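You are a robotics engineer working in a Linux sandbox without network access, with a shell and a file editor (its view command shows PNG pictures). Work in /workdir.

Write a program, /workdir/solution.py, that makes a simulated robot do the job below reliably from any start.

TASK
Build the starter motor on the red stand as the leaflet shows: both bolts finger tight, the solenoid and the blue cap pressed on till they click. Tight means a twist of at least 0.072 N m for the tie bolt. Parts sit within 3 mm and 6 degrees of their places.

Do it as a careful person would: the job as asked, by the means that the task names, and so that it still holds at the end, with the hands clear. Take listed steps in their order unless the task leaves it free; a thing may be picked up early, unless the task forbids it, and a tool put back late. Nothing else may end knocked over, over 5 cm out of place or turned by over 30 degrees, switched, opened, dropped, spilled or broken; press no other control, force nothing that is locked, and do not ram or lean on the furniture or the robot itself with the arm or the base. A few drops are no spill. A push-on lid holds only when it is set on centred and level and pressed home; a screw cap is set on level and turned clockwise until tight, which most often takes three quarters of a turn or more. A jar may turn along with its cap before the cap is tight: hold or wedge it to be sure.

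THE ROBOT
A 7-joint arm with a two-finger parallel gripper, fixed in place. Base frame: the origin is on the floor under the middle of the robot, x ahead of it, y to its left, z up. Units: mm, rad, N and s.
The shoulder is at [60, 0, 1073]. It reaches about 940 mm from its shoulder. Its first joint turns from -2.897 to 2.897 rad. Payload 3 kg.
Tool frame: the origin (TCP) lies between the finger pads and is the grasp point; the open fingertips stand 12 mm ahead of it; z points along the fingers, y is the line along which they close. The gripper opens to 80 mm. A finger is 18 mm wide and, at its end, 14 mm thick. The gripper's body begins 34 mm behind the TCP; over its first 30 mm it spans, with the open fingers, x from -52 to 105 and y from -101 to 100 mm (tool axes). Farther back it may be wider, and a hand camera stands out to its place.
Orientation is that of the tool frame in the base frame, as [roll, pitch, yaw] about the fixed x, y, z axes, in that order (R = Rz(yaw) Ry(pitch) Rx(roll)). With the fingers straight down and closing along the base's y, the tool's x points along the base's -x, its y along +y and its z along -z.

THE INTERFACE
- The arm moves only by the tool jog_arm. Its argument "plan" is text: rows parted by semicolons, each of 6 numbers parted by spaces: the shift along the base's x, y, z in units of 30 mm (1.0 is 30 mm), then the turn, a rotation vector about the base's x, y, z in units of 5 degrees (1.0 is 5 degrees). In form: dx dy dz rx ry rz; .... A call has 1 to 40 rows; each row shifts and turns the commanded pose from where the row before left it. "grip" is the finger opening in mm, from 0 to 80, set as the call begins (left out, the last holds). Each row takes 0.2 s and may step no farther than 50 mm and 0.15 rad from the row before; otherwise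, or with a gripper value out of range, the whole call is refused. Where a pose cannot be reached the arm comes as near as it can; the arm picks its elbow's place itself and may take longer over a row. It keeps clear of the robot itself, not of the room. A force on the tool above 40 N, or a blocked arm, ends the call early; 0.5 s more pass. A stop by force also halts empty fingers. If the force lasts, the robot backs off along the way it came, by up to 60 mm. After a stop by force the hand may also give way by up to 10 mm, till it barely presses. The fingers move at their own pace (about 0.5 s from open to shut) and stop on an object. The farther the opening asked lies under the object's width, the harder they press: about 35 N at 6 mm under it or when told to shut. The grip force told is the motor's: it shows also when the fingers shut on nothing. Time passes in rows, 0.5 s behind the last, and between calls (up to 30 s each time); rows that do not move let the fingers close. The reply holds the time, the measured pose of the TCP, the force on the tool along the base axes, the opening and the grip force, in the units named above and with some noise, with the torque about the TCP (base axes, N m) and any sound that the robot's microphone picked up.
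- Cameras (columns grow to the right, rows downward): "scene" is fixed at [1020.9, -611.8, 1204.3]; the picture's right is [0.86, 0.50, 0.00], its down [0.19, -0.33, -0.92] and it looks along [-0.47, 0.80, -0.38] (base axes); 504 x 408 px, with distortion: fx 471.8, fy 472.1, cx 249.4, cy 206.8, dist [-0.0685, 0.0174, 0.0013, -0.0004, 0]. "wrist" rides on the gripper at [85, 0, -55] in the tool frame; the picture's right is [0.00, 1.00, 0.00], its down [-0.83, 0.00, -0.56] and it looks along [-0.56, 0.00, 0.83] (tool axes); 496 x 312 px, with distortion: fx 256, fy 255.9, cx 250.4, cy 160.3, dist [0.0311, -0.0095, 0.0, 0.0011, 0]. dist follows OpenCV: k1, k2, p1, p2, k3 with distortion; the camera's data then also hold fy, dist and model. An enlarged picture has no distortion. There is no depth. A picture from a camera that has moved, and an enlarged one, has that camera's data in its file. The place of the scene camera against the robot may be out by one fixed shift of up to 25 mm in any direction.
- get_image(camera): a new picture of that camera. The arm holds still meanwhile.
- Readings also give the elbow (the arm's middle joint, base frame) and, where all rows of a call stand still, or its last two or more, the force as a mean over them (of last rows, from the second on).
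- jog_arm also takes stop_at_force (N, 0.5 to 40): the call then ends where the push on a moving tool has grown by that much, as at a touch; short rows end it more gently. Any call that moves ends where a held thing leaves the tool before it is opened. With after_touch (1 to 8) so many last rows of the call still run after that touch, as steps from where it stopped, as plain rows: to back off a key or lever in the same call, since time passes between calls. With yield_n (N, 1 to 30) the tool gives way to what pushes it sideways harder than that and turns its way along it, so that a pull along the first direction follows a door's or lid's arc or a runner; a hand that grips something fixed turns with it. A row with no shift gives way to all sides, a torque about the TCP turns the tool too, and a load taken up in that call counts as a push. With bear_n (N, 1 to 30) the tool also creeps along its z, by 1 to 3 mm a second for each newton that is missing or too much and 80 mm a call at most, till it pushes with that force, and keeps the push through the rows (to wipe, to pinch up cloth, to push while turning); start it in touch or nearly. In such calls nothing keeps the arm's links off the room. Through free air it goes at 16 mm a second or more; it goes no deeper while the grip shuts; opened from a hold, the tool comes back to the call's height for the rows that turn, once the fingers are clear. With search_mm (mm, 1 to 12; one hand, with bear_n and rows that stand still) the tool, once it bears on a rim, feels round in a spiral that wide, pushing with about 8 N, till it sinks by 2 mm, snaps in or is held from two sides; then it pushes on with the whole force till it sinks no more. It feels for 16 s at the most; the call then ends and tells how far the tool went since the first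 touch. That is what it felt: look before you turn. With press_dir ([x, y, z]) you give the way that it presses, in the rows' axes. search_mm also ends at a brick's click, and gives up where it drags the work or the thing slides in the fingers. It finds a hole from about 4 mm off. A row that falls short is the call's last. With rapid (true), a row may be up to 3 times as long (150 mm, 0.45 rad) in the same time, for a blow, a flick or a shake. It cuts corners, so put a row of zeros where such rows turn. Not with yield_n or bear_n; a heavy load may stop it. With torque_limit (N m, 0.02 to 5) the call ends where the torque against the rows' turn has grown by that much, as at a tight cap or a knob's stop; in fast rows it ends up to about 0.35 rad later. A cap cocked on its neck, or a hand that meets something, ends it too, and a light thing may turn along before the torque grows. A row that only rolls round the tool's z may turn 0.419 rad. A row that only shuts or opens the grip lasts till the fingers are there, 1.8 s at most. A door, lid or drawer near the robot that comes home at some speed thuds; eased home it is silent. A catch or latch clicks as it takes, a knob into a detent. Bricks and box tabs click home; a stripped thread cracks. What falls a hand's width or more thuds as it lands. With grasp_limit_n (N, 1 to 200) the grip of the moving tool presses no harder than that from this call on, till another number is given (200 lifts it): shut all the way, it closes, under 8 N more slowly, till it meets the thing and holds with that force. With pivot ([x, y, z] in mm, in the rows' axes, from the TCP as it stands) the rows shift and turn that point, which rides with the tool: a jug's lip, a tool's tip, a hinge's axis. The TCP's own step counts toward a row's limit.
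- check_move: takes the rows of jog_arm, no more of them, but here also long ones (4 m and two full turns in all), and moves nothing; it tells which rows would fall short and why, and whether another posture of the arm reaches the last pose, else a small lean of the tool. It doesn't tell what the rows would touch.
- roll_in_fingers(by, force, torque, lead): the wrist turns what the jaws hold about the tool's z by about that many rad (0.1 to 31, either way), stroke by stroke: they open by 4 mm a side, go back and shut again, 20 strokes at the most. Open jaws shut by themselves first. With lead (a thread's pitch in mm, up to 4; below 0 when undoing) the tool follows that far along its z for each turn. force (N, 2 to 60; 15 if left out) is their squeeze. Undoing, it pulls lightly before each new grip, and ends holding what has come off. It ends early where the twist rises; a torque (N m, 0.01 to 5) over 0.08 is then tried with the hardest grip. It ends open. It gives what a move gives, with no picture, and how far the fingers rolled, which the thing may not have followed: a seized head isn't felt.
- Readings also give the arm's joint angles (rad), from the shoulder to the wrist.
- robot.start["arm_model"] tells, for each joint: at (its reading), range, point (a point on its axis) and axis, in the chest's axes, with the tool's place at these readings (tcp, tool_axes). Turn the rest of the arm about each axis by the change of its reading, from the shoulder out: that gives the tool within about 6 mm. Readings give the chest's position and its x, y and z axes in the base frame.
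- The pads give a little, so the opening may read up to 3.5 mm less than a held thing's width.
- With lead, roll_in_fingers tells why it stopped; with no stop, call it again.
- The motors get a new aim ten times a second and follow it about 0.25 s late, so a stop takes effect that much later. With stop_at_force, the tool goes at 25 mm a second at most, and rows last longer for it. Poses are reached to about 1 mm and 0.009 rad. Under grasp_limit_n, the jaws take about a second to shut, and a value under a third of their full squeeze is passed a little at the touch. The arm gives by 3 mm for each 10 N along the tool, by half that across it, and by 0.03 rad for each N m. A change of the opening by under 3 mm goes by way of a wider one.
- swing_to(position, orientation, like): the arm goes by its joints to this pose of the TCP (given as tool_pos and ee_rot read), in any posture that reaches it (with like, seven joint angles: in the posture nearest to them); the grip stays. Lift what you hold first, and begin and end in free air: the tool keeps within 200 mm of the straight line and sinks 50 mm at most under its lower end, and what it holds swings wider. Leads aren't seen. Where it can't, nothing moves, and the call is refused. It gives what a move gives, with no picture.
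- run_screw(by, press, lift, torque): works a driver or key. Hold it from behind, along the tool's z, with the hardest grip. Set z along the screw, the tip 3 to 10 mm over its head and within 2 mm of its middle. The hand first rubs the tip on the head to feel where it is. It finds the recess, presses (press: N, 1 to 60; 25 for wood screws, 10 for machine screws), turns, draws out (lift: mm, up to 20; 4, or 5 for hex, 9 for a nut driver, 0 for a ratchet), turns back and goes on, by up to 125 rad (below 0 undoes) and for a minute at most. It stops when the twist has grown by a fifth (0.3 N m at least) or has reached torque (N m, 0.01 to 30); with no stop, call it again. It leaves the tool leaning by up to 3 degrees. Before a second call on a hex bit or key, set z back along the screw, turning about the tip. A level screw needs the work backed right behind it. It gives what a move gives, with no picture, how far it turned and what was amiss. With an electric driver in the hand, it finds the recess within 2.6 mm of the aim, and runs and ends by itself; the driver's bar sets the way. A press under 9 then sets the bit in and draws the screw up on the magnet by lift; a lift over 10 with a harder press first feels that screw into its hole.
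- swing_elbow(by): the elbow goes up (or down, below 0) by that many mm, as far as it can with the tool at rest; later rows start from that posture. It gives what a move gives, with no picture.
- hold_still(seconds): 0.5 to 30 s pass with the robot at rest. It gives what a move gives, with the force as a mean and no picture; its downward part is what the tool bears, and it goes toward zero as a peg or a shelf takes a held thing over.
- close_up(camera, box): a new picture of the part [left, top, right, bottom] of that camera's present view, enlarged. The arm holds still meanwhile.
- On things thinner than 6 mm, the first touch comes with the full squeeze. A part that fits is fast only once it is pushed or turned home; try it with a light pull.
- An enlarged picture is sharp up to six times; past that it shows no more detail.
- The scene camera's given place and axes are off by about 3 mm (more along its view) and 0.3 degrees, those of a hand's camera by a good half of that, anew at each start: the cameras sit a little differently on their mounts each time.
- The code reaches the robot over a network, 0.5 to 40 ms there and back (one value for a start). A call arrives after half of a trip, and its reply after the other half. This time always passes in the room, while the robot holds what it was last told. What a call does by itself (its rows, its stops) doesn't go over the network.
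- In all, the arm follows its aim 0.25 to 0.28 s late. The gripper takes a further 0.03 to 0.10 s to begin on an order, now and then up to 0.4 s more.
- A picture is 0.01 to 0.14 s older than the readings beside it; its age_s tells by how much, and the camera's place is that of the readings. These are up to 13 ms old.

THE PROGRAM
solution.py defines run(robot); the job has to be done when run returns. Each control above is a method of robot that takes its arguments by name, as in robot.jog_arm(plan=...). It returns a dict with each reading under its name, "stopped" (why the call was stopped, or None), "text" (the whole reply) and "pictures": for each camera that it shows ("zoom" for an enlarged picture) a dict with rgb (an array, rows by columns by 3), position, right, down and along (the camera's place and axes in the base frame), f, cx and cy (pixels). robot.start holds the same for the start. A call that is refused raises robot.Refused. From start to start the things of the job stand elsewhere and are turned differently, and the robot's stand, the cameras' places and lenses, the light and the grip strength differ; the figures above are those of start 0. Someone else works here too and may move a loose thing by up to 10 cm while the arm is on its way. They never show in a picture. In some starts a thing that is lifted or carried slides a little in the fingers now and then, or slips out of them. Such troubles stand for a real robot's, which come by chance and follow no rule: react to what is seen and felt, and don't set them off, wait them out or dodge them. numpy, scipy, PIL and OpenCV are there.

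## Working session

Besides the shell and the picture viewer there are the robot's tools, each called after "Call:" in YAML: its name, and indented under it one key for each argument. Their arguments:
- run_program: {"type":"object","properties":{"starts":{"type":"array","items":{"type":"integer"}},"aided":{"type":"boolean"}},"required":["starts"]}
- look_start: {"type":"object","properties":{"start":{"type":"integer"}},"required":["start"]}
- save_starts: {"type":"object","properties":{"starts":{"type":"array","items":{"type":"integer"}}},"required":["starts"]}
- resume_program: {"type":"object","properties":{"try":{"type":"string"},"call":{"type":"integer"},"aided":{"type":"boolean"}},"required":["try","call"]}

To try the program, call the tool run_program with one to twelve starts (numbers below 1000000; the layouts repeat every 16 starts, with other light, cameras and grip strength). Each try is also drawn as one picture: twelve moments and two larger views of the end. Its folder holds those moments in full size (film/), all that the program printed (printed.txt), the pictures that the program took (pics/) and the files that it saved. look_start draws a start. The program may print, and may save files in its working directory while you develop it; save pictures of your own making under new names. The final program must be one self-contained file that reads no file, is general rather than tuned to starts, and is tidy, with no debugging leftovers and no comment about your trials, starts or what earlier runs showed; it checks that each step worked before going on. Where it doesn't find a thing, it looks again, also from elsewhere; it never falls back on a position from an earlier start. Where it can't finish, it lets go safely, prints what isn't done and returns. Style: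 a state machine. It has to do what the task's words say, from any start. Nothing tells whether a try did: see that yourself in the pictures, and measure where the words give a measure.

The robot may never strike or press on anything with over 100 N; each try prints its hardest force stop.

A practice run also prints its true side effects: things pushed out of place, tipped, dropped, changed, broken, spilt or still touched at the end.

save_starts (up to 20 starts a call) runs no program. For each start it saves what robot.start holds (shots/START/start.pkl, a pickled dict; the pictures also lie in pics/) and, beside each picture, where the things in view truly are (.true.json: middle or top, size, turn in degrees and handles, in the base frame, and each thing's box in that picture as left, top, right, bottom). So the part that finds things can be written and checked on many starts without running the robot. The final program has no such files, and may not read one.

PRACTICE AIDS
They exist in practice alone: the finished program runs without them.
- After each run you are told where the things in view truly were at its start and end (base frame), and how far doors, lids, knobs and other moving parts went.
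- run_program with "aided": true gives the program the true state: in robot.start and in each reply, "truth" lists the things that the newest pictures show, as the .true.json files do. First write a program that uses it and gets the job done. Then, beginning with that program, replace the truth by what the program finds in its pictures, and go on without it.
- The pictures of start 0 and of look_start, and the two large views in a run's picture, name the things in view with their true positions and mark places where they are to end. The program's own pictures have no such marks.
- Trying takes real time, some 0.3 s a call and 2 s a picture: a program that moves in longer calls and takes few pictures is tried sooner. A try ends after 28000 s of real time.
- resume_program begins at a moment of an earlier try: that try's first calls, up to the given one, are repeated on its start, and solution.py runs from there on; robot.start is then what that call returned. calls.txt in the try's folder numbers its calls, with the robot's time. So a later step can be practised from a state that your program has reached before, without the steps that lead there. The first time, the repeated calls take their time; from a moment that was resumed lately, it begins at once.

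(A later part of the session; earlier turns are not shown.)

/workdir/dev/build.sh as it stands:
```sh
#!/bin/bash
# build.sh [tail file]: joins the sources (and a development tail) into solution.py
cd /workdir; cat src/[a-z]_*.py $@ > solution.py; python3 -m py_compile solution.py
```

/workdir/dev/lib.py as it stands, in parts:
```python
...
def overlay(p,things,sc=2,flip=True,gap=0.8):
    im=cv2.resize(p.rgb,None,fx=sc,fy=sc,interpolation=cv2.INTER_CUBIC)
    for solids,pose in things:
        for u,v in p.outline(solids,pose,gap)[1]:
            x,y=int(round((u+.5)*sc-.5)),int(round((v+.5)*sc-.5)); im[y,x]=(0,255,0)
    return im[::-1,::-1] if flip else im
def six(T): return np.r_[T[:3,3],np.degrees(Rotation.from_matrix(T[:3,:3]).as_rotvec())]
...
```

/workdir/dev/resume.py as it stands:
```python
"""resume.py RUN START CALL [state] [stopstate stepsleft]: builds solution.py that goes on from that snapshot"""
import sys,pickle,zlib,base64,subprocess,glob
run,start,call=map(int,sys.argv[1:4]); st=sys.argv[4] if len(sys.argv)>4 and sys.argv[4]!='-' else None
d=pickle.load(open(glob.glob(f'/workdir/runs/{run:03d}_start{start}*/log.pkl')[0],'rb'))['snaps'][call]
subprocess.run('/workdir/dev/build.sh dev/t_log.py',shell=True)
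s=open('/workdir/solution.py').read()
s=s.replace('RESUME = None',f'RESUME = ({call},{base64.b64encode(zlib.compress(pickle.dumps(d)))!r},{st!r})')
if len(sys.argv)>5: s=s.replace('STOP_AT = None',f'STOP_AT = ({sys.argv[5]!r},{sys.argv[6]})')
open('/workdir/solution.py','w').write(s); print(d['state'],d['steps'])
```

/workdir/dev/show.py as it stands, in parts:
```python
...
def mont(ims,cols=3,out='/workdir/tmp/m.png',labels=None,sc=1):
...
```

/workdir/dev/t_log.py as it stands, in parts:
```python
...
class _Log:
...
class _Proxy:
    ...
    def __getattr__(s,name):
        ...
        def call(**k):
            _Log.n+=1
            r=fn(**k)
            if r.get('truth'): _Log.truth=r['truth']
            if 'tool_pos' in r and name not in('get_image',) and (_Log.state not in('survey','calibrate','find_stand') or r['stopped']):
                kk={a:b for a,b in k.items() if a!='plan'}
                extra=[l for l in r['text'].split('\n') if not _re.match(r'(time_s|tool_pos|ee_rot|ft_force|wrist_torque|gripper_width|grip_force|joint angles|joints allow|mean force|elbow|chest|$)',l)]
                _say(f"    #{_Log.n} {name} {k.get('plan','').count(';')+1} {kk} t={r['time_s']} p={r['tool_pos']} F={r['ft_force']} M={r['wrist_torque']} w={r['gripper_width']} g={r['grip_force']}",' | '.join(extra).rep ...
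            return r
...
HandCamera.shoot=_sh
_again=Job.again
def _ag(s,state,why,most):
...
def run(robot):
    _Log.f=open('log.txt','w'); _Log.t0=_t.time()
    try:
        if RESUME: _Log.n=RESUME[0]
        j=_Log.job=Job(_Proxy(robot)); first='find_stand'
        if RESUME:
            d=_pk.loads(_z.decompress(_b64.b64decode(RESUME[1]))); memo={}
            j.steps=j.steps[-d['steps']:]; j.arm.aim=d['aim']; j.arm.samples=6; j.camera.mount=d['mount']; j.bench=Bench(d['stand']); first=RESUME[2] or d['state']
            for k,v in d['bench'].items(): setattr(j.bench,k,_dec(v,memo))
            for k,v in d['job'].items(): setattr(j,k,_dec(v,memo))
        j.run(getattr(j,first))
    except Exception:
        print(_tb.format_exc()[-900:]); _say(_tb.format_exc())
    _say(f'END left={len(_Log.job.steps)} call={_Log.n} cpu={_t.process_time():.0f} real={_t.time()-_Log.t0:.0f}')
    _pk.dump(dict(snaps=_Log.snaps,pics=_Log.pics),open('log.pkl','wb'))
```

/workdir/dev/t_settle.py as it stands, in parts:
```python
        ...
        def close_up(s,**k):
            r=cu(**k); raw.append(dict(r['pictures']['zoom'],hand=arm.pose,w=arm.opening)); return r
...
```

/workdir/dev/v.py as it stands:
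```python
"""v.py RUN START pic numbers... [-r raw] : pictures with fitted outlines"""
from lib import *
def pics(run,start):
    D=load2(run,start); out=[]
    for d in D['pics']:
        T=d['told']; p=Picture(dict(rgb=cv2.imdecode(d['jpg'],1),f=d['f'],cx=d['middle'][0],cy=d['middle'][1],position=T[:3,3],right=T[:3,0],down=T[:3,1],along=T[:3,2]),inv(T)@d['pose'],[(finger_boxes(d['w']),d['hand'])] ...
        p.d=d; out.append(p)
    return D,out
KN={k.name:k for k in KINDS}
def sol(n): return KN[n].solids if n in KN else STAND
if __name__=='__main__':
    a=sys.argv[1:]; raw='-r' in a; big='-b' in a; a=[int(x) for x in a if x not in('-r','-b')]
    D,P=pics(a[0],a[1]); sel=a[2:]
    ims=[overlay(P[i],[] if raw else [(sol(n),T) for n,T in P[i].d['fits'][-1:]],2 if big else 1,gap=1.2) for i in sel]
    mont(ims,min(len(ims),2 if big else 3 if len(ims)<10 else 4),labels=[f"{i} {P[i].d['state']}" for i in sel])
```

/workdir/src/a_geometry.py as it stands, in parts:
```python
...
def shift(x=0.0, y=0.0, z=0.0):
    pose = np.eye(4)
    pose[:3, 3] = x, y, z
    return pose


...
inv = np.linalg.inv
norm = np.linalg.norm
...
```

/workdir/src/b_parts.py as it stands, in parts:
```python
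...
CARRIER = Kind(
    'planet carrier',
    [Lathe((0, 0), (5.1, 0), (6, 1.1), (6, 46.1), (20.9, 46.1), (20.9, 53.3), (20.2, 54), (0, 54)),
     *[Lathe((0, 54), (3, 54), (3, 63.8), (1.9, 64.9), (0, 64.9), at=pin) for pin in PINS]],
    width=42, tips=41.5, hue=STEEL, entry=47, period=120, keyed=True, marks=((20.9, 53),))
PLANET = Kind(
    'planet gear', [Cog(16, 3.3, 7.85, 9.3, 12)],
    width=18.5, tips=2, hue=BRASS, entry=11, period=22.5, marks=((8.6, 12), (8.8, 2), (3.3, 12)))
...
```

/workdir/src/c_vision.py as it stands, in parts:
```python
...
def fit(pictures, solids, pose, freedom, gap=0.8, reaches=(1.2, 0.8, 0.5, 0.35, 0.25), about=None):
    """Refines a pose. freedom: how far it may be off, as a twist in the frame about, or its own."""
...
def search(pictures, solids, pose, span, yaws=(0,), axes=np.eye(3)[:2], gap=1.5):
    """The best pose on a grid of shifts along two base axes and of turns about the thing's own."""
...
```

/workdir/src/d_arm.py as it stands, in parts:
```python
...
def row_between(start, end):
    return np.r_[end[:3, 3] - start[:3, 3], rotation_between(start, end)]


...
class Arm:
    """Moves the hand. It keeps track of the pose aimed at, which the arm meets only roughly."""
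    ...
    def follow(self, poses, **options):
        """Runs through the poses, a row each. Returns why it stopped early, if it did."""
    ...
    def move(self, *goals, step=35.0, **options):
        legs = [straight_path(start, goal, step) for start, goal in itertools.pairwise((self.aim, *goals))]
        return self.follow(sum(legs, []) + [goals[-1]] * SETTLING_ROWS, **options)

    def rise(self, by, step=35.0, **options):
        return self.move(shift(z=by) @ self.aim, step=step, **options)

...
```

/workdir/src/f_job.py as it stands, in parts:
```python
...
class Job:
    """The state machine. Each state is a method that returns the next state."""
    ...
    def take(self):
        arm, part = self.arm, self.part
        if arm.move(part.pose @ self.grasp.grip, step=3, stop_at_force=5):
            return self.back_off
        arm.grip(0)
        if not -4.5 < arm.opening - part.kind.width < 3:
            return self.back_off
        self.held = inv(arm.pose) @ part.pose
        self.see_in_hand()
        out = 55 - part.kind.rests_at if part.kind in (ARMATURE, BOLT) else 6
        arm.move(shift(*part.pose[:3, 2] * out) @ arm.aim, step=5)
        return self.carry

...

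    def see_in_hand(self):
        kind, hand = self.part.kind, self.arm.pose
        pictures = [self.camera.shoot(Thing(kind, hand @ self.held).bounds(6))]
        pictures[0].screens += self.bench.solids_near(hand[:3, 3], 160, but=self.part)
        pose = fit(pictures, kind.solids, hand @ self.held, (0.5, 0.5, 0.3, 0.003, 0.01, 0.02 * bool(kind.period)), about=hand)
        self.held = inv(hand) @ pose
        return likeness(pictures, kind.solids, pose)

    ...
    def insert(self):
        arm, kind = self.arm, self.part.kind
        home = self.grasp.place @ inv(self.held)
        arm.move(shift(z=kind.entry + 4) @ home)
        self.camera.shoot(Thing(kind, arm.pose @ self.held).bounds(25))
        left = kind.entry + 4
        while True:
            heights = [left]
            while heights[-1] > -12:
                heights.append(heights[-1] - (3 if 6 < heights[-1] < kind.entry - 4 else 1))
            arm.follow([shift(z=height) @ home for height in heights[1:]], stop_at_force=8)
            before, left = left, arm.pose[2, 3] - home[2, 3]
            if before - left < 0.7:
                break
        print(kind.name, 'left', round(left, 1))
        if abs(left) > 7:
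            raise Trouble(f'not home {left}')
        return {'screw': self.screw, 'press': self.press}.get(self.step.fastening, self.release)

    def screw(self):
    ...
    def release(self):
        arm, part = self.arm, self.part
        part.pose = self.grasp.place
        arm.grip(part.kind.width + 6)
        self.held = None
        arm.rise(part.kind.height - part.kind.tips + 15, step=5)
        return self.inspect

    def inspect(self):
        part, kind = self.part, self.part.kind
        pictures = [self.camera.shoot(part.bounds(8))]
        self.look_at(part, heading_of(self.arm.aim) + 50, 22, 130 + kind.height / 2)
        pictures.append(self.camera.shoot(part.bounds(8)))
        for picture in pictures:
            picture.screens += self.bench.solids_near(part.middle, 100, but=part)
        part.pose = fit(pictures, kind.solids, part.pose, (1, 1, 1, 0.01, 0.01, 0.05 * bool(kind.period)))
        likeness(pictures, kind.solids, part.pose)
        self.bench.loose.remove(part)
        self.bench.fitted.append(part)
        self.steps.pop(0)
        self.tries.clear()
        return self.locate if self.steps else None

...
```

```bash
cd /workdir; cat runs/013_start3/log.txt | cut -c1-200|tail -12; grep -v '  #' runs/013_start4/log.txt | tail -42| grep see| cut -c1-190; tail -8 runs/013_start4/log.txt | cut -c1-200;  cd dev; python3 v.py 13 4 26 27 29 32 33 -r; ls ../runs/013_start4/pics | tail -2
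```

```text
LOSE pinion drive call=60 cpu=68 real=116
    #61 jog_arm 2 {'grip': 80.0} t=120.9 p=[483.7, 593.6, 973.8] F=[0.6, -0.9, 0.7] M=[0.0, 0.01, 0.02] w=79.8 g=0.0 
  AGAIN the part was lost
SURVEY pinion drive call=61 cpu=68 real=116
  AGAIN parts are missing
SURVEY pinion drive call=93 cpu=71 real=136
  AGAIN parts are missing
SURVEY pinion drive call=121 cpu=73 real=154
  AGAIN parts are missing
SURVEY pinion drive call=154 cpu=76 real=175
  AGAIN parts are missing
END left=17 call=185 cpu=79 real=194
  see [16] 0.72 stand[-0.33 0.68 101.20 0.02 -0.09 0.28] grip[1.63 0.70 -0.55 0.17 0.05 -0.02]
  see [17, 18] 0.70 stand[-0.59 -0.02 44.36 -0.05 -0.12 0.13] 
  see [19] 0.69 stand[-66.28 -207.28 0.00 -0.00 -0.00 35.35] 
  see [20] 0.64 stand[-66.33 -207.32 0.05 -0.00 -0.00 35.27] 
  see [21] 0.06 stand[-66.46 -207.37 0.06 0.01 -0.00 35.32] grip[0.58 -0.13 0.59 -0.03 0.16 0.14]
  see [22] 0.22 stand[-1.21 15.57 120.82 -0.01 0.01 15.44] grip[0.67 0.06 0.63 -0.03 0.18 -0.26]
  see [23, 24] 0.10 stand[-0.93 14.44 97.98 -0.03 0.04 14.39] 
  see [25] 0.69 stand[-72.01 -130.57 0.00 -0.00 0.00 13.66] 
  see [26] 0.64 stand[-71.94 -130.57 -0.00 -0.00 0.00 13.64] 
  see [27] 0.65 stand[-72.52 -130.82 -0.05 0.06 -0.00 14.04] grip[-0.45 0.37 -0.41 0.04 -0.18 -0.46]
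  see [28] 0.74 stand[-13.53 -8.04 120.51 0.05 0.05 -44.41] grip[-0.47 -0.07 -0.46 0.04 -0.17 -0.81]
  see [29, 30] 0.75 stand[-13.28 -6.69 97.85 0.01 0.02 -44.85] 
  see [31] 0.71 stand[-56.38 157.18 -0.00 0.00 -0.00 60.39] 
  see [32] 0.62 stand[-56.32 156.91 -0.00 0.00 -0.00 60.72] 
  see [33] 0.33 stand[-56.35 156.98 0.04 -0.18 -0.11 61.22] grip[1.55 -0.40 -0.07 0.07 -0.34 -0.59]
  see [34] 0.19 stand[12.25 -7.35 121.81 -0.01 -0.09 149.72] grip[1.46 -0.38 -0.12 0.07 -0.38 -0.56]
CARRY planet gear call=140 cpu=93 real=227
    #141 jog_arm 29 {} t=276.5 p=[387.8, 421.5, 878.6] F=[-0.4, 0.4, -0.3] M=[-0.02, -0.01, -0.02] w=17.0 g=28.5 
  see [34] 0.19 stand[12.25 -7.35 121.81 -0.01 -0.09 149.72] grip[1.46 -0.38 -0.12 0.07 -0.38 -0.56]
INSERT planet gear call=142 cpu=94 real=231
    #143 jog_arm 4 {} t=277.9 p=[387.0, 421.9, 870.2] F=[-0.4, -0.2, -0.6] M=[0.0, 0.01, 0.02] w=17.0 g=28.0 
    #145 jog_arm 27 {'stop_at_force': 8} t=280.4 p=[386.8, 422.4, 866.1] F=[0.5, -0.4, 0.5] M=[0.0, 0.02, 0.01] w=17.0 g=28.0 stopped in row 9: TOUCH
    #146 jog_arm 21 {'stop_at_force': 8} t=281.8 p=[386.9, 422.3, 866.1] F=[-0.2, -0.2, 0.9] M=[0.0, 0.01, -0.01] w=17.0 g=27.6 stopped in row 4: TOUCH
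END left=13 call=146 cpu=94 real=235
169_zoom.json
169_zoom.png
```

View /workdir/tmp/m.png

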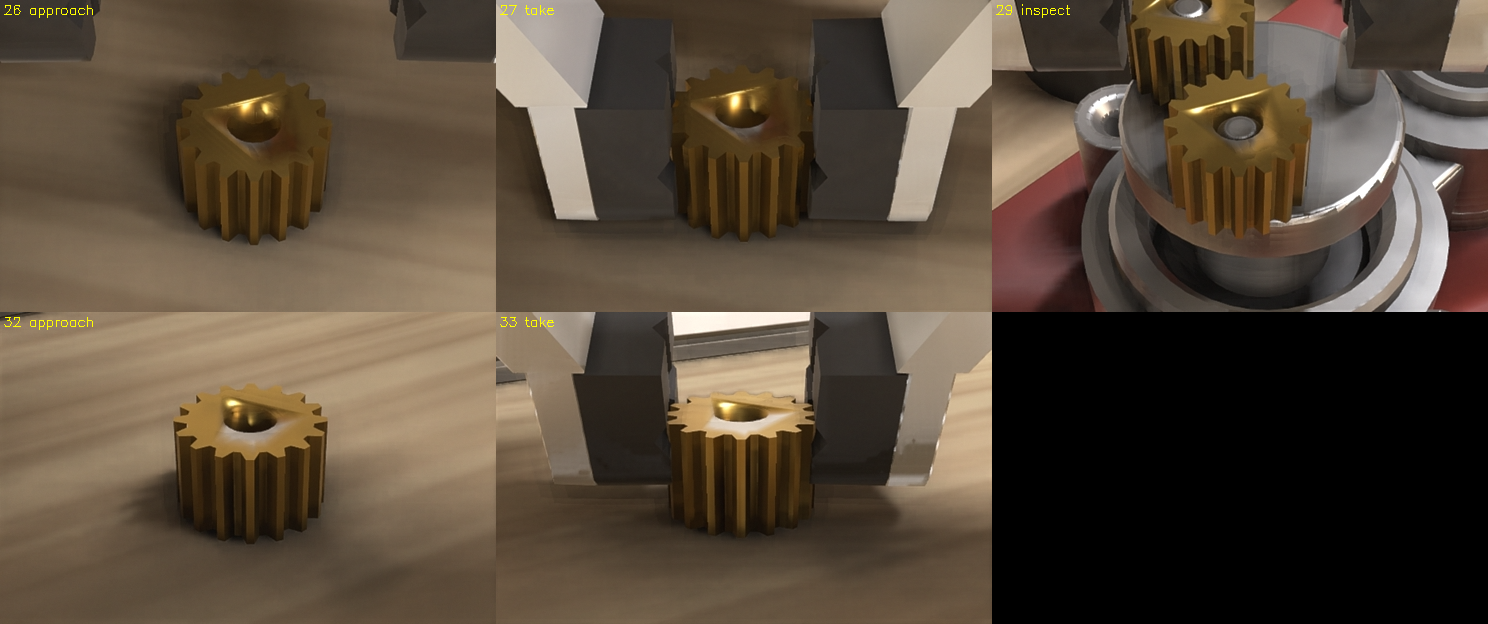

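```bash
cd /workdir; grep -A9 'TAKE pinion' runs/013_start3/log.txt | cut -c1-260; grep -B4 -A4 'TAKE planet carrier' runs/013_start4/log.txt | cut -c1-200; cd dev; python3 - <<'E'
from v import *
D,P=pics(13,4)
for c,s in D['snaps'].items():
    if s['state'] in('take','carry','insert'):
        h=[p for p in P if p.d['n']==c]
        if h and s['state']!='carry': print(c,s['state'],row_between(s['aim'],h[-1].d['hand'])*[1,1,1,57,57,57])
import glob
f=sorted(glob.glob('../runs/013_start3/film/*'));print(f[-3:])
E
```

```text
TAKE pinion drive call=55 cpu=68 real=111
    #56 jog_arm 12 {'stop_at_force': 5} t=113.6 p=[481.2, 631.2, 802.5] F=[0.5, -0.1, 0.2] M=[-0.01, -0.02, -0.04] w=38.4 g=0.0 
    #57 jog_arm 2 {'grip': 0.0} t=114.7 p=[481.1, 631.2, 802.6] F=[-0.9, 0.6, -0.5] M=[-0.02, 0.0, -0.02] w=23.7 g=31.9 
  see [9] 0.70 stand[-121.65 106.40 -0.13 0.05 0.23 0.00] grip[0.09 0.99 0.74 0.20 -0.44 -0.01]
    #59 jog_arm 5 {} t=116.5 p=[480.8, 631.0, 808.0] F=[-0.2, 0.6, -2.3] M=[0.0, 0.0, 0.02] w=23.7 g=32.0 
CARRY pinion drive call=59 cpu=68 real=114
    #60 jog_arm 28 {} t=119.5 p=[485.2, 592.7, 975.3] F=[1.9, -0.5, 2.3] M=[-0.01, 0.09, 0.02] w=0.1 g=23.5 heard: thud | stopped in row 13: the held thing left the tool; the commanded pose is now the measured one
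LOSE pinion drive call=60 cpu=68 real=116
    #61 jog_arm 2 {'grip': 80.0} t=120.9 p=[483.7, 593.6, 973.8] F=[0.6, -0.9, 0.7] M=[0.0, 0.01, 0.02] w=79.8 g=0.0 
  AGAIN the part was lost
APPROACH planet carrier call=76 cpu=81 real=145
  grasp cost 0.4 tilt 0 open 56
    #77 jog_arm 11 {'grip': 56} t=147.7 p=[108.4, 670.7, 831.4] F=[0.3, 0.0, -0.6] M=[0.02, -0.01, -0.01] w=56.1 g=0.2 
  see [14] 0.64 stand[-359.97 -31.93 -0.08 -0.00 -0.00 40.87] 
TAKE planet carrier call=78 cpu=81 real=147
    #79 jog_arm 16 {'stop_at_force': 5} t=151.8 p=[108.0, 669.1, 793.1] F=[0.0, 0.5, -0.7] M=[0.03, 0.02, 0.02] w=56.1 g=0.0 
    #80 jog_arm 2 {'grip': 0.0} t=152.9 p=[108.0, 669.2, 792.7] F=[-0.7, 0.0, -0.2] M=[0.0, 0.0, -0.02] w=41.0 g=28.3 
  see [15] 0.70 stand[-359.87 -32.21 -0.20 0.07 -0.01 40.79] grip[1.42 0.94 -0.65 0.15 -0.05 0.04]
    #82 jog_arm 5 {} t=154.7 p=[108.0, 668.8, 798.7] F=[0.4, -0.2, -0.8] M=[-0.03, 0.03, -0.01] w=41.0 g=28.2 
59 take [-0.24  0.44 -0.96  0.17  0.02 -0.05]
65 insert [-0.54 -0.09 -0.66 -0.09  0.07  0.14]
78 take [ 0.09  2.45 -0.51 -0.13 -0.   -0.1 ]
84 insert [-0.06  0.89 -1.55  0.04 -0.05  0.2 ]
97 take [-0.93  0.32  0.14  0.15 -0.06  0.11]
103 insert [ 0.69  1.1  -0.45  0.01  0.    0.04]
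116 take [ 0.39  1.28 -1.15 -0.07  0.08 -0.07]
122 insert [-0.91  0.12 -0.82  0.05 -0.06  0.22]
136 take [ 0.51 -0.32  1.46  0.02  0.23  0.17]
142 insert [ 0.22 -0.61  0.31  0.05 -0.   -0.23]
['../runs/013_start3/film/09_187s.png', '../runs/013_start3/film/10_218s.png', '../runs/013_start3/film/11_238s.png']
```

View /workdir/runs/013_start3/film.png

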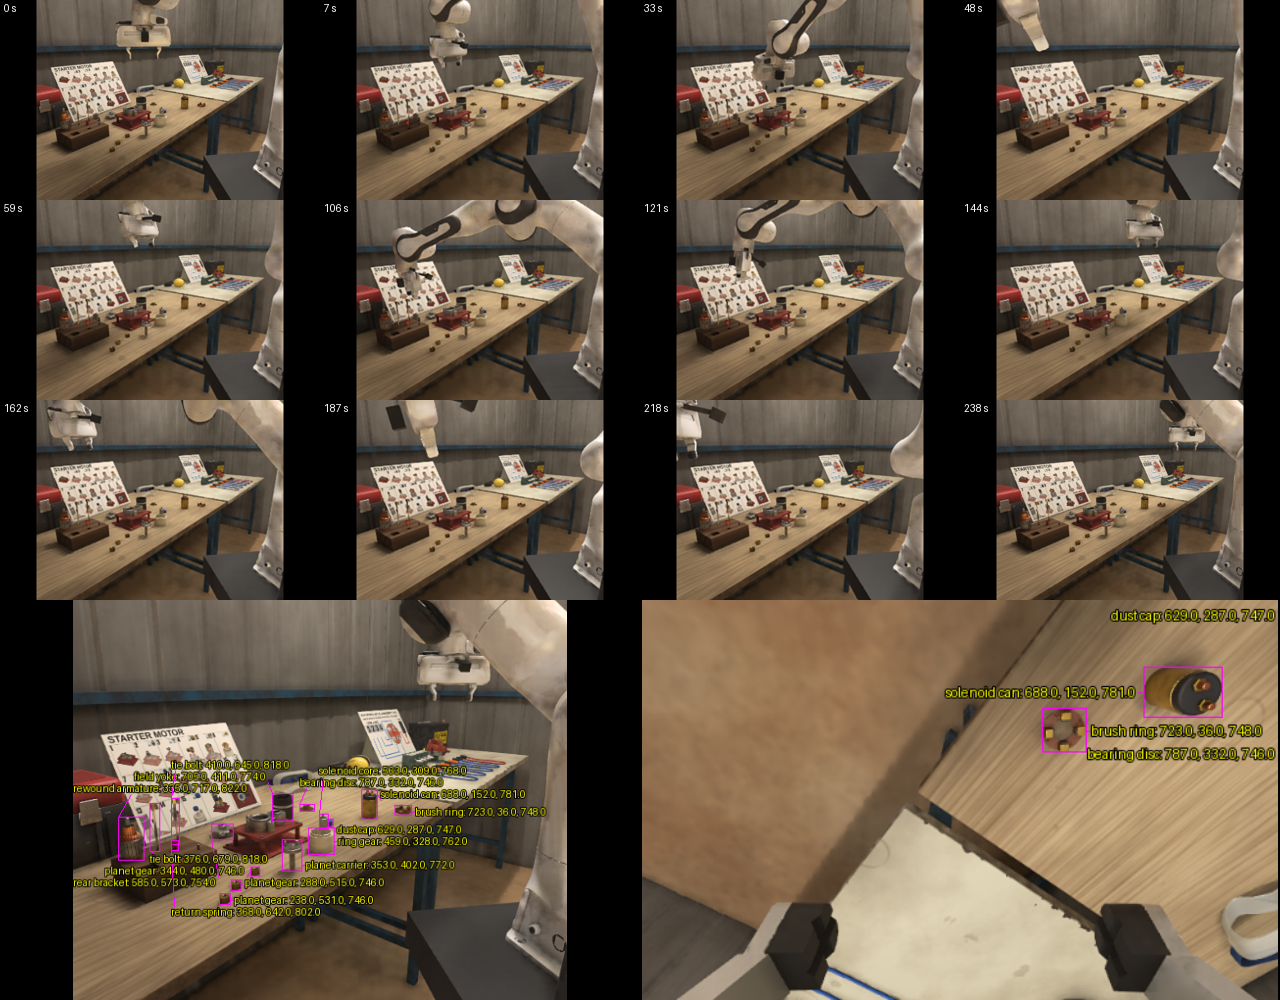

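```bash
cd /workdir/src; python3 - <<'E'
s=open('d_arm.py').read()
s=s.replace('''    def rise(self''','''    def align(self, goal):
        """Goes to a near goal and corrects what the readings show to be missing sideways."""
        for _ in range(4):
            if self.move(goal):
                break
            miss = self.pose[:2, 3] - goal[:2, 3]
            if norm(miss) < 0.55:
                break
            self.aim = shift(*(0.6 * miss)) @ goal
        return self.reply['stopped']

    def rise(self''')
open('d_arm.py','w').write(s)
s=open('f_job.py').read()
s=s.replace("arm.move(shift(z=kind.entry + 4) @ home)","arm.align(shift(z=kind.entry + 4) @ home)")
s=s.replace('''        self.held = inv(arm.pose) @ part.pose
        self.see_in_hand()
''','''        self.held = inv(arm.pose) @ part.pose
        self.held[1, 3] = 0
        self.see_in_hand(True)
''')
s=s.replace("def see_in_hand(self):","def see_in_hand(self, first=False):")
s=s.replace('''        pose = fit(pictures, kind.solids, hand @ self.held, (0.5''','''        pose = hand @ self.held
        if first:
            pose = search(pictures, kind.solids, pose, 1.2, np.arange(-6, 7, 1.5) if kind.period else (0,))
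        pose = fit(pictures, kind.solids, pose, (0.5''')
s=s.replace('''        part.pose = fit(pictures, kind.solids, part.pose, (1, 1, 1,''','''        part.pose = search(pictures, kind.solids, part.pose, 1.6, np.arange(-9, 10, 1.5) if kind.period else (0,))
        part.pose = fit(pictures, kind.solids, part.pose, (1, 1, 1,''')
s=s.replace("        part.pose = self.grasp.place\n","        part.pose = arm.pose @ self.held\n")
open('f_job.py','w').write(s)
s=open('../dev/t_log.py').read()
s=s.replace("_again=Job.again","""_note=Arm.note
def _nt(s,reply,*a,**k):
    aim=s.aim; r=_note(s,reply,*a,**k)
    if aim is not None: _Log.errs.append((_Log.n,_Log.state,bool(r),aim,s.pose,s.aim))
    return r
Arm.note=_nt; _Log.errs=[]
_again=Job.again""").replace("pics=_Log.pics)","pics=_Log.pics,errs=_Log.errs)")
open('../dev/t_log.py','w').write(s)
E
cd ..; grep -n "LOCATE" runs/013_start4/log.txt | tail -1; python3 dev/resume.py 13 4 132 - screw 6
```

```text
107:LOCATE planet gear call=132 cpu=90 real=216
locate 13
```

Call:
resume_program:
  try: "013_start4"
  call: 132

```text
start 4: the program ran to its end; ended at 283 s after 16 calls; force stops 0; side effects: sm planet1 is still touched; picture: runs/014_start4/film.png
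truly, at the start (base frame, mm): pinion drive middle [279.0, 438.0, 770.0], turned 33.0 degrees; planet carrier middle [109.0, 668.0, 772.0], turned -124.0 degrees; planet gear middle [192.0, 336.0, 746.0], turned 162.0 degrees; planet gear middle [457.0, 586.0, 746.0], turned 75.0 degrees; planet gear middle [242.0, 394.0, 746.0], turned 163.0 degrees; ring gear middle [555.0, 389.0, 762.0], turned 144.0 degrees; bearing disc middle [485.0, 235.0, 746.0], turned 152.0 degrees; rewound armature middle [229.0, 682.0, 822.0], turned -45.0 degrees; field yoke middle [519.0, 477.0, 774.0], turned -45.0 degrees; brush ring middle [626.0, 46.0, 748.0], turned 52.0 degrees; rear bracket middle [320.0, 257.0, 754.0], turned -49.0 degrees; solenoid core middle [522.0, 309.0, 768.0], turned 20.0 degrees; return spring middle [255.0, 595.0, 802.0], turned -68.0 degrees; tie bolt middle [270.0, 643.0, 818.0], turned -45.0 degrees; tie bolt middle [303.0, 610.0, 818.0], turned -45.0 degrees; solenoid can middle [516.0, 112.0, 781.0], turned -178.0 degrees
truly, at the end (base frame, mm): pinion drive middle [385.0, 435.0, 800.0], turned 77.0 degrees; planet carrier middle [385.0, 436.0, 816.0], turned -165.0 degrees; planet gear middle [395.0, 446.0, 844.0], turned 138.0 degrees; planet gear middle [388.0, 423.0, 853.0], turned 166.0 degrees; planet gear middle [371.0, 440.0, 844.0], turned 104.0 degrees; ring gear middle [555.0, 389.0, 762.0], turned 144.0 degrees; bearing disc middle [485.0, 235.0, 746.0], turned 152.0 degrees; rewound armature middle [229.0, 682.0, 822.0], turned -45.0 degrees; field yoke middle [519.0, 477.0, 774.0], turned -45.0 degrees; brush ring middle [626.0, 46.0, 748.0], turned 52.0 degrees; rear bracket middle [320.0, 257.0, 754.0], turned -49.0 degrees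; solenoid core middle [522.0, 309.0, 768.0], turned 20.0 degrees; return spring middle [255.0, 595.0, 802.0], turned -68.0 degrees; tie bolt middle [270.0, 643.0, 818.0], turned -45.0 degrees; tie bolt middle [303.0, 610.0, 818.0], turned -45.0 degrees; solenoid can middle [516.0, 112.0, 781.0], turned -178.0 degrees
planet gear left 9.2
Not done: not home 9.173056814460097
```

```bash
cd /workdir; grep -E 'see|LOCATE|stopped|AGAIN|cost' runs/014_start4/log.txt | cut -c1-190 | sed 's/M=\[[^]]*\]//'
```

```text
LOCATE planet gear call=134 cpu=1 real=1
  see [0] 0.71 stand[-56.57 156.87 -0.00 -0.00 -0.00 60.43] 
  grasp cost 29.1 tilt 20 open 32.5
  see [1] 0.69 stand[-56.54 156.75 0.19 0.00 0.00 60.44] 
  see [2] 0.63 stand[-56.65 156.30 0.12 0.03 -0.17 60.37] grip[1.01 0.35 0.25 -0.04 -0.46 0.23]
  see [3] 0.60 stand[11.09 -7.15 121.77 0.19 0.16 150.13] grip[0.70 0.59 0.20 -0.04 -0.36 0.20]
    #147 jog_arm 27 {'stop_at_force': 8} t=281.6 p=[388.6, 421.3, 864.9] F=[0.1, -0.2, -0.3]  w=16.8 g=28.4 stopped in row 10: TOUCH
    #148 jog_arm 20 {'stop_at_force': 8} t=282.9 p=[388.2, 421.3, 864.4] F=[1.1, -0.9, 0.6]  w=16.8 g=28.4 stopped in row 4: TOUCH
```

```bash
cd /workdir; tail -9 runs/014_start4/log.txt | cut -c1-190; cd dev; python3 - <<'E'
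from v import *
D,P=pics(14,4)
for n,st,stop,aim,pose,aim2 in D['errs']: print(n,st,stop,row_between(aim,pose)*[1,1,1,57,57,57])
s=D['snaps'][max(D['snaps'])]; print(six(inv(s['stand'])@s['job']['grasp'][1]['place']), s['job']['grasp'][1]['place'][:3,3], six(inv(s['stand'])@pose@s['job']['held']))
f=sorted(glob.glob('../runs/014_start4/pics/*zoom.png'))[-1]
c=s['bench']['fitted'][1][2]['pose']
mont([overlay(P[3],[(PLANET.solids,P[3].d['fits'][-1][1]),(CARRIER.solids,c)],1),cv2.imread(f)[::-1,::-1,::-1]],2,sc=1.5)
E
```

```text
    #142 jog_arm 5 {} t=271.2 p=[455.2, 585.5, 762.9] F=[0.2, -0.1, -1.2] M=[-0.01, 0.03, -0.02] w=16.8 g=28.0 
CARRY planet gear call=142 cpu=4 real=12
    #143 jog_arm 29 {} t=277.5 p=[388.3, 422.0, 878.6] F=[0.0, 0.0, -1.1] M=[0.01, 0.01, 0.01] w=16.8 g=28.2 
  see [3] 0.60 stand[11.09 -7.15 121.77 0.19 0.16 150.13] grip[0.70 0.59 0.20 -0.04 -0.36 0.20]
INSERT planet gear call=144 cpu=5 real=16
    #145 jog_arm 4 {} t=279.0 p=[388.3, 421.7, 869.8] F=[-0.3, -0.6, 0.0] M=[0.02, 0.01, -0.03] w=16.8 g=27.4 
    #147 jog_arm 27 {'stop_at_force': 8} t=281.6 p=[388.6, 421.3, 864.9] F=[0.1, -0.2, -0.3] M=[0.0, -0.02, 0.03] w=16.8 g=28.4 stopped in row 10: TOUCH
    #148 jog_arm 20 {'stop_at_force': 8} t=282.9 p=[388.2, 421.3, 864.4] F=[1.1, -0.9, 0.6] M=[-0.04, 0.01, -0.02] w=16.8 g=28.4 stopped in row 4: TOUCH
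END left=13 call=148 cpu=5 real=21
135 locate False [-0.32 -1.01  1.63 -0.02 -0.12  0.03]
137 approach False [ 0.22 -0.67  1.79 -0.16  0.26  0.15]
139 take False [ 0.48 -0.37  0.4  -0.16  0.26  0.13]
140 take False [ 0.43 -0.33  0.46 -0.14  0.23  0.12]
142 take False [-0.01  0.1   0.21 -0.13  0.2   0.1 ]
143 carry False [-0.12  0.24  0.22 -0.11  0.18  0.1 ]
145 insert False [-0.43  0.15 -0.43 -0.2   0.14  0.13]
147 insert True [-0.13 -0.25 21.67  0.23  0.08  0.07]
148 insert True [-0.53 -0.25 21.5   0.23  0.08  0.07]
[ 11.7   -7.09  98.4   -0.    -0.   150.  ] [388.05 421.82 838.45] [ 11.44  -7.61 107.57   0.32  -0.06 150.07]
```

View /workdir/tmp/m.png

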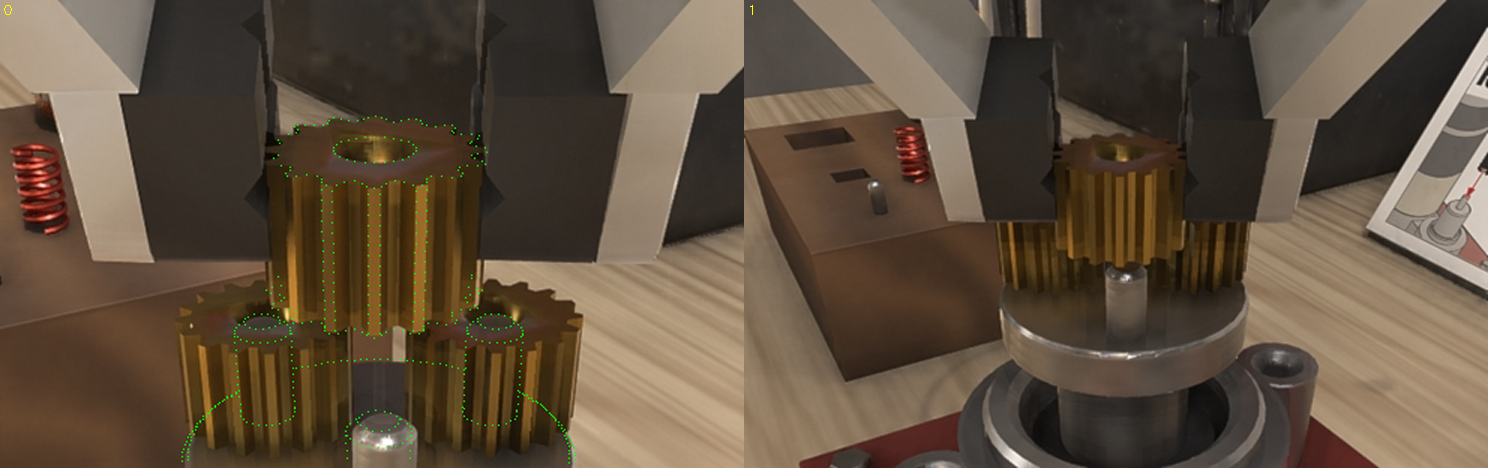

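```bash
cd /workdir; cat > dev/t_x.py <<'E'
def run(robot):
    def P(r): print(' | '.join(l for l in r['text'].split('\n') if not l.startswith(('joint','elbow','chest'))))
    P(robot.jog_arm(plan='0 0 -0.04 0 0 0; 0 0 -0.04 0 0 0;'+';'.join(['0 0 0 0 0 0']*4)))
    P(robot.jog_arm(plan='0 0 0.08 0 0 0; 0 0 0.1 0 0 0; 0.04 -0.03 0 0 0 0;'+';'.join(['0 0 0 0 0 0']*4)))
    P(robot.jog_arm(plan=';'.join(['0 0 0 0 0 0']*4),bear_n=10,search_mm=3,press_dir=[0,0,-1]))
    P(robot.jog_arm(plan=';'.join(['0 0 0 0 0 0']*4)))
    P(robot.jog_arm(plan=';'.join(['0 0 0 0 0 0']*4),grip=24))
E
cp dev/t_x.py solution.py
```

```text
(no output)
```

Call:
resume_program:
  try: "014_start4"
  call: 148

```text
start 4: the program ran to its end; ended at 292 s after 5 calls; force stops 0; side effects: none; picture: runs/015_start4/film.png
truly, at the start (base frame, mm): pinion drive middle [279.0, 438.0, 770.0], turned 33.0 degrees; planet carrier middle [109.0, 668.0, 772.0], turned -124.0 degrees; planet gear middle [192.0, 336.0, 746.0], turned 162.0 degrees; planet gear middle [457.0, 586.0, 746.0], turned 75.0 degrees; planet gear middle [242.0, 394.0, 746.0], turned 163.0 degrees; ring gear middle [555.0, 389.0, 762.0], turned 144.0 degrees; bearing disc middle [485.0, 235.0, 746.0], turned 152.0 degrees; rewound armature middle [229.0, 682.0, 822.0], turned -45.0 degrees; field yoke middle [519.0, 477.0, 774.0], turned -45.0 degrees; brush ring middle [626.0, 46.0, 748.0], turned 52.0 degrees; rear bracket middle [320.0, 257.0, 754.0], turned -49.0 degrees; solenoid core middle [522.0, 309.0, 768.0], turned 20.0 degrees; return spring middle [255.0, 595.0, 802.0], turned -68.0 degrees; tie bolt middle [270.0, 643.0, 818.0], turned -45.0 degrees; tie bolt middle [303.0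, 610.0, 818.0], turned -45.0 degrees; solenoid can middle [516.0, 112.0, 781.0], turned -178.0 degrees
truly, at the end (base frame, mm): pinion drive middle [385.0, 435.0, 800.0], turned 77.0 degrees; planet carrier middle [385.0, 436.0, 816.0], turned -165.0 degrees; planet gear middle [395.0, 446.0, 844.0], turned 138.0 degrees; planet gear middle [389.0, 422.0, 844.0], turned 167.0 degrees; planet gear middle [371.0, 440.0, 844.0], turned 104.0 degrees; ring gear middle [555.0, 389.0, 762.0], turned 144.0 degrees; bearing disc middle [485.0, 235.0, 746.0], turned 152.0 degrees; rewound armature middle [229.0, 682.0, 822.0], turned -45.0 degrees; field yoke middle [519.0, 477.0, 774.0], turned -45.0 degrees; brush ring middle [626.0, 46.0, 748.0], turned 52.0 degrees; rear bracket middle [320.0, 257.0, 754.0], turned -49.0 degrees; solenoid core middle [522.0, 309.0, 768.0], turned 20.0 degrees; return spring middle [255.0, 595.0, 802.0], turned -68.0 degrees; tie bolt middle [270.0, 643.0, 818.0], turned -45.0 degrees; tie bolt middle [303.0, 610.0, 818.0], turned -45.0 degrees; solenoid can middle [516.0, 112.0, 781.0], turned -178.0 degrees
time_s: 284.7 | tool_pos: [388.9, 421.4, 864.0] | ee_rot: [-3.14, 0.347, -1.307] | ft_force: [1.2, -2.6, 3.8] | mean force: [0.22, -2.14, 4.21] | wrist_torque: [-0.04, 0.01, -0.01] | gripper_width: 16.7 | grip_force: 27.8
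time_s: 286.6 | tool_pos: [389.6, 421.2, 867.1] | ee_rot: [-3.14, 0.347, -1.307] | ft_force: [-0.1, 0.8, 0.0] | mean force: [0.04, -0.05, -0.25] | wrist_torque: [0.03, -0.02, -0.01] | gripper_width: 16.7 | grip_force: 27.7
time_s: 289.2 | tool_pos: [388.9, 420.7, 855.0] | ee_rot: [-3.135, 0.353, -1.307] | ft_force: [0.1, 0.0, 0.1] | mean force: [-0.11, -0.96, 4.62] | wrist_torque: [-0.02, -0.02, -0.03] | gripper_width: 16.7 | grip_force: 28.6 | the tool went since the first touch: [0.1, -0.5, -9.1] | stopped in row 4: it sank and bears again, or is held from two sides; the commanded pose is now the measured one
time_s: 290.5 | tool_pos: [389.0, 420.6, 855.0] | ee_rot: [-3.135, 0.353, -1.307] | ft_force: [-0.2, -0.5, 0.9] | mean force: [0.06, -0.05, 0.4] | wrist_torque: [-0.02, -0.02, 0.02] | gripper_width: 16.7 | grip_force: 27.8
time_s: 292.1 | tool_pos: [389.0, 420.6, 855.0] | ee_rot: [-3.135, 0.353, -1.307] | ft_force: [0.8, -0.1, 0.2] | mean force: [-0.01, 0.22, -0.05] | wrist_torque: [0.0, 0.02, -0.03] | gripper_width: 23.7 | grip_force: 0.0
```

```bash
cd /workdir/src; python3 - <<'E'
s=open('f_job.py').read()
a=s.index("        left = kind.entry + 4\n"); b=s.index("        print(kind.name")
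s=s[:a]+'''        left = kind.entry + 4
        for _ in range(5):
            heights = [left]
            while heights[-1] > -12:
                heights.append(heights[-1] - (3 if 6 < heights[-1] < kind.entry - 4 else 1))
            arm.follow([shift(z=height - left) @ arm.aim for height in heights[1:]], stop_at_force=8)
            before = left = arm.pose[2, 3] - home[2, 3]
            if left < 1.2:
                break
            arm.follow([arm.aim] * 4, bear_n=10, search_mm=2, press_dir=[0, 0, -1])
            left = arm.pose[2, 3] - home[2, 3]
            if left < 1.2 or before - left < 0.7:
                break
'''+s[b:]
open('f_job.py','w').write(s)
s=open('../dev/t_log.py').read()
s=s.replace("'TOUCH')[:600]","'TOUCH').replace('the commanded pose is now the measured one','RESET')[:600]").replace(" M={r['wrist_torque']}","")
open('../dev/t_log.py','w').write(s)
E
cd ..; python3 dev/resume.py 14 4 144 - screw 6; cat > dev/l.sh <<'E'
#!/bin/bash
grep -E 'see|LOCATE|stopped|AGAIN|cost|heard|Error|END' /workdir/runs/$(printf %03d $1)_start$2/log.txt | sed -e 's/jog_arm//; s/stopped in row//; s/ g=[0-9.]*//; s/ t=[0-9.]*//; s/the tool went since the first touch/went/; s/it sank and bears again, or is held from two sides/SANK/; s/{[^}]*search[^}]*}/SEARCH/;s/{.stop_at_force.: \([0-9]*\)}/F\1/' | cut -c1-${3:-170}
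E
chmod +x dev/l.sh
```

```text
insert 13
```

Call:
resume_program:
  try: "014_start4"
  call: 144

```text
start 4: the program ran to its end; ended at 584 s after 148 calls; force stops 0; side effects: sm bolt0 is still touched; picture: runs/016_start4/film.png
truly, at the start (base frame, mm): pinion drive middle [279.0, 438.0, 770.0], turned 33.0 degrees; planet carrier middle [109.0, 668.0, 772.0], turned -124.0 degrees; planet gear middle [192.0, 336.0, 746.0], turned 162.0 degrees; planet gear middle [457.0, 586.0, 746.0], turned 75.0 degrees; planet gear middle [242.0, 394.0, 746.0], turned 163.0 degrees; ring gear middle [555.0, 389.0, 762.0], turned 144.0 degrees; bearing disc middle [485.0, 235.0, 746.0], turned 152.0 degrees; rewound armature middle [229.0, 682.0, 822.0], turned -45.0 degrees; field yoke middle [519.0, 477.0, 774.0], turned -45.0 degrees; brush ring middle [626.0, 46.0, 748.0], turned 52.0 degrees; rear bracket middle [320.0, 257.0, 754.0], turned -49.0 degrees; solenoid core middle [522.0, 309.0, 768.0], turned 20.0 degrees; return spring middle [255.0, 595.0, 802.0], turned -68.0 degrees; tie bolt middle [270.0, 643.0, 818.0], turned -45.0 degrees; tie bolt middle [303.0, 610.0, 818.0], turned -45.0 degrees; solenoid can middle [516.0, 112.0, 781.0], turned -178.0 degrees
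truly, at the end (base frame, mm): ring gear middle [385.0, 435.0, 835.0], turned 84.0 degrees; rewound armature middle [385.0, 434.0, 893.0], turned -90.0 degrees; field yoke middle [385.0, 435.0, 886.0], turned -44.0 degrees; rear bracket middle [385.0, 435.0, 935.0], turned -46.0 degrees; solenoid core middle [522.0, 309.0, 768.0], turned 20.0 degrees; return spring middle [255.0, 595.0, 802.0], turned -68.0 degrees; tie bolt middle [412.0, 461.0, 881.0], turned -50.0 degrees; tie bolt middle [303.0, 610.0, 818.0], turned -45.0 degrees; solenoid can middle [516.0, 112.0, 781.0], turned -178.0 degrees; dust cap middle [654.0, 183.0, 747.0], turned -26.0 degrees; leaflet middle [652.0, 616.0, 873.0], turned -48.0 degrees
planet gear left 0.1
ring gear left -0.2
bearing disc left -0.2
armature left -0.4
field yoke left 0.2
brush ring left 0.0
rear bracket left -0.3
tie bolt left 6.2
```

```bash
cd /workdir; dev/l.sh 16 4
```

```text
    #152  27 F8 p=[389.3, 421.0, 855.3] F=[-0.1, -0.4, 0.1] w=16.6  19: TOUCH
  see [0, 1] 0.67 stand[11.53 -6.88 98.26 0.04 -0.01 150.46] 
LOCATE ring gear call=157 cpu=1 real=13
  see [2] 0.64 stand[151.64 87.87 0.00 0.00 0.00 0.00] 
  grasp cost 1.0 tilt 0 open 74
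  see [3] 0.67 stand[151.57 87.80 -0.01 0.00 0.00 0.00] 
  see [4] 0.68 stand[151.43 87.12 0.16 -0.08 -0.14 0.00] grip[-0.87 0.59 0.29 -0.13 0.33 -0.06]
  see [5] 0.67 stand[0.70 -0.74 123.28 -0.04 0.05 -59.99] grip[-0.20 0.57 0.47 -0.15 0.36 -0.06]
    #171  36 F8 p=[384.5, 434.6, 846.3] F=[-0.3, -0.2, -0.2] w=59.1  29: TOUCH
  see [6, 7] 0.69 stand[-0.41 -0.59 71.95 -0.17 -0.13 -59.99] 
LOCATE bearing disc call=176 cpu=4 real=39
  see [8] 0.85 stand[211.67 -70.03 0.00 -0.00 0.00 0.00] 
  grasp cost 3.4 tilt 0 open 36
  see [9] 0.82 stand[211.71 -69.99 -0.25 -0.00 0.00 0.00] 
  see [10] 0.82 stand[211.47 -69.96 -0.28 0.01 0.00 -0.00] grip[-0.68 0.63 -0.36 0.09 0.10 0.06]
  see [11] 0.63 stand[1.00 -0.66 129.15 0.24 0.01 15.01] grip[-0.74 0.86 -0.29 0.08 0.16 0.06]
    #190  23 F8 p=[384.2, 434.4, 869.4] F=[-2.0, -1.1, 3.6] w=20.6  16: TOUCH
  see [12, 13] 0.79 stand[0.78 0.10 110.04 0.05 -0.11 15.01] 
LOCATE armature call=195 cpu=7 real=67
  see [14] 0.59 stand[-285.46 63.20 27.00 0.00 0.00 0.09] 
  grasp cost 0.1 tilt 0 open 38
  see [15] 0.58 stand[-286.39 63.67 27.00 0.36 0.72 0.09] 
  see [16] 0.53 stand[-286.69 63.07 26.95 0.41 0.73 0.09] grip[0.45 0.91 -0.79 0.08 0.14 0.07]
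  see [17] 0.58 stand[-0.62 -0.51 134.17 0.02 0.19 -45.06] grip[0.45 0.55 -0.72 0.12 -0.00 0.07]
    #210  31 F8 p=[385.0, 435.2, 926.4] F=[-0.3, 0.7, -1.7] w=23.6  24: TOUCH
  see [18, 19] 0.62 stand[-0.44 -0.93 98.12 0.08 0.57 -45.06] 
LOCATE field yoke call=215 cpu=9 real=92
  see [20] 0.82 stand[64.28 124.06 -0.00 -0.00 -0.00 0.00] 
  grasp cost 8.1 tilt 0 open 74
  see [21] 0.76 stand[64.27 124.15 -0.08 -0.00 -0.00 0.00] 
  see [22] 0.75 stand[63.90 124.01 -0.20 -0.04 -0.03 0.00] grip[0.30 0.71 1.36 0.22 -0.07 -0.05]
  see [23] 0.72 stand[0.78 -1.08 220.56 -0.03 -0.17 0.00] grip[0.38 0.59 1.29 0.25 -0.04 -0.05]
    #230  14 F8 p=[385.6, 435.6, 919.5] F=[-0.4, -0.6, -2.2] w=59.7  7: TOUCH
  see [24, 25] 0.81 stand[-0.41 -0.24 111.87 0.01 -0.02 0.00] 
LOCATE brush ring call=235 cpu=15 real=135
  see [26] 0.63 stand[445.58 -103.85 0.00 0.00 -0.00 5.95] 
  grasp cost 2.2 tilt 0 open 61
  see [27] 0.63 stand[445.59 -103.85 -0.09 -0.00 -0.00 5.91] 
  see [28] 0.62 stand[444.73 -102.87 -0.12 -0.10 0.09 5.86] grip[-1.11 -0.18 1.07 0.10 0.13 0.18]
  see [29] 0.39 stand[-0.13 2.16 219.82 0.36 -0.33 89.87] grip[-1.16 0.23 0.94 0.07 -0.20 0.28]
    #250  33 F8 p=[384.6, 433.8, 934.5] F=[0.8, -0.6, 0.5] w=46.9  26: TOUCH
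  see [30, 31] 0.65 stand[-0.43 -0.73 175.27 -0.07 -0.09 90.02] 
LOCATE rear bracket call=255 cpu=19 real=166
  see [32] 0.75 stand[79.79 -171.95 0.00 -0.00 0.00 175.45] 
  grasp cost 128.5 tilt 15 open 36
  see [33] 0.74 stand[79.82 -171.87 -0.04 -0.00 -0.00 175.56] 
  see [34] 0.76 stand[78.64 -171.55 -0.15 0.01 -0.02 175.62] grip[-0.38 0.56 -0.12 -0.06 -0.00 0.02]
  see [35] 0.73 stand[-0.19 -0.91 220.75 0.21 0.02 179.78] grip[-0.28 0.19 -0.09 -0.07 0.09 -0.01]
    #271  32 F8 p=[384.9, 435.2, 953.0] F=[1.4, -0.4, -0.2] w=21.4  25: TOUCH
  see [36, 37] 0.74 stand[-0.46 -0.79 179.67 0.17 0.05 -179.82] 
LOCATE tie bolt call=276 cpu=28 real=203
  see [38] 0.35 stand[-228.42 65.20 5.00 0.00 -0.00 8.97] 
  grasp cost 8.1 tilt 10 open 24
  see [39] 0.65 stand[-230.40 63.82 5.02 -0.54 0.97 8.45] 
  see [40] 0.58 stand[-230.99 63.48 5.07 -0.45 1.02 12.94] grip[0.09 0.34 -1.00 -0.90 -0.11 -4.58]
  see [41] 0.72 stand[-0.56 37.13 211.01 -0.04 -0.04 -0.05] grip[0.12 0.46 -0.98 -0.92 -0.10 -4.36]
    #291  29 F8 p=[410.4, 460.1, 958.5] F=[-0.6, -0.3, 1.3] w=9.3  14: TOUCH
    #292  4 SEARCH p=[410.3, 459.9, 958.4] F=[0.6, 1.7, -0.7] w=9.3 went: [-0.1, -0.1, -0.1] |  4: SANK; RESET
END left=6 call=292 cpu=32 real=246
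```

```bash
cd /workdir; cat > dev/t_x.py <<'E'
import time
def run(robot):
    t0=time.time()
    def P(r): print(round(time.time()-t0),' | '.join(l for l in r['text'].split('\n') if not l.startswith(('joint','elbow','chest','ft_force'))),r['stopped']); return r
    for i in range(6):
        r=P(robot.roll_in_fingers(by=14, force=20, torque=0.08, lead=0.8))
        if r['stopped']: break
    robot.close_up(camera='wrist',box=[170,212,330,312])
    print([k for k in r])
    P(robot.jog_arm(plan=';'.join(['0 0 0 0 0 0']*4),grip=0))
    for i in range(3): P(robot.jog_arm(plan=';'.join(['0 0 0 0 0 -0.2']*5+['0 0 0 0 0 0']*3),torque_limit=0.1))
E
cp dev/t_x.py solution.py
```

```text
(no output)
```

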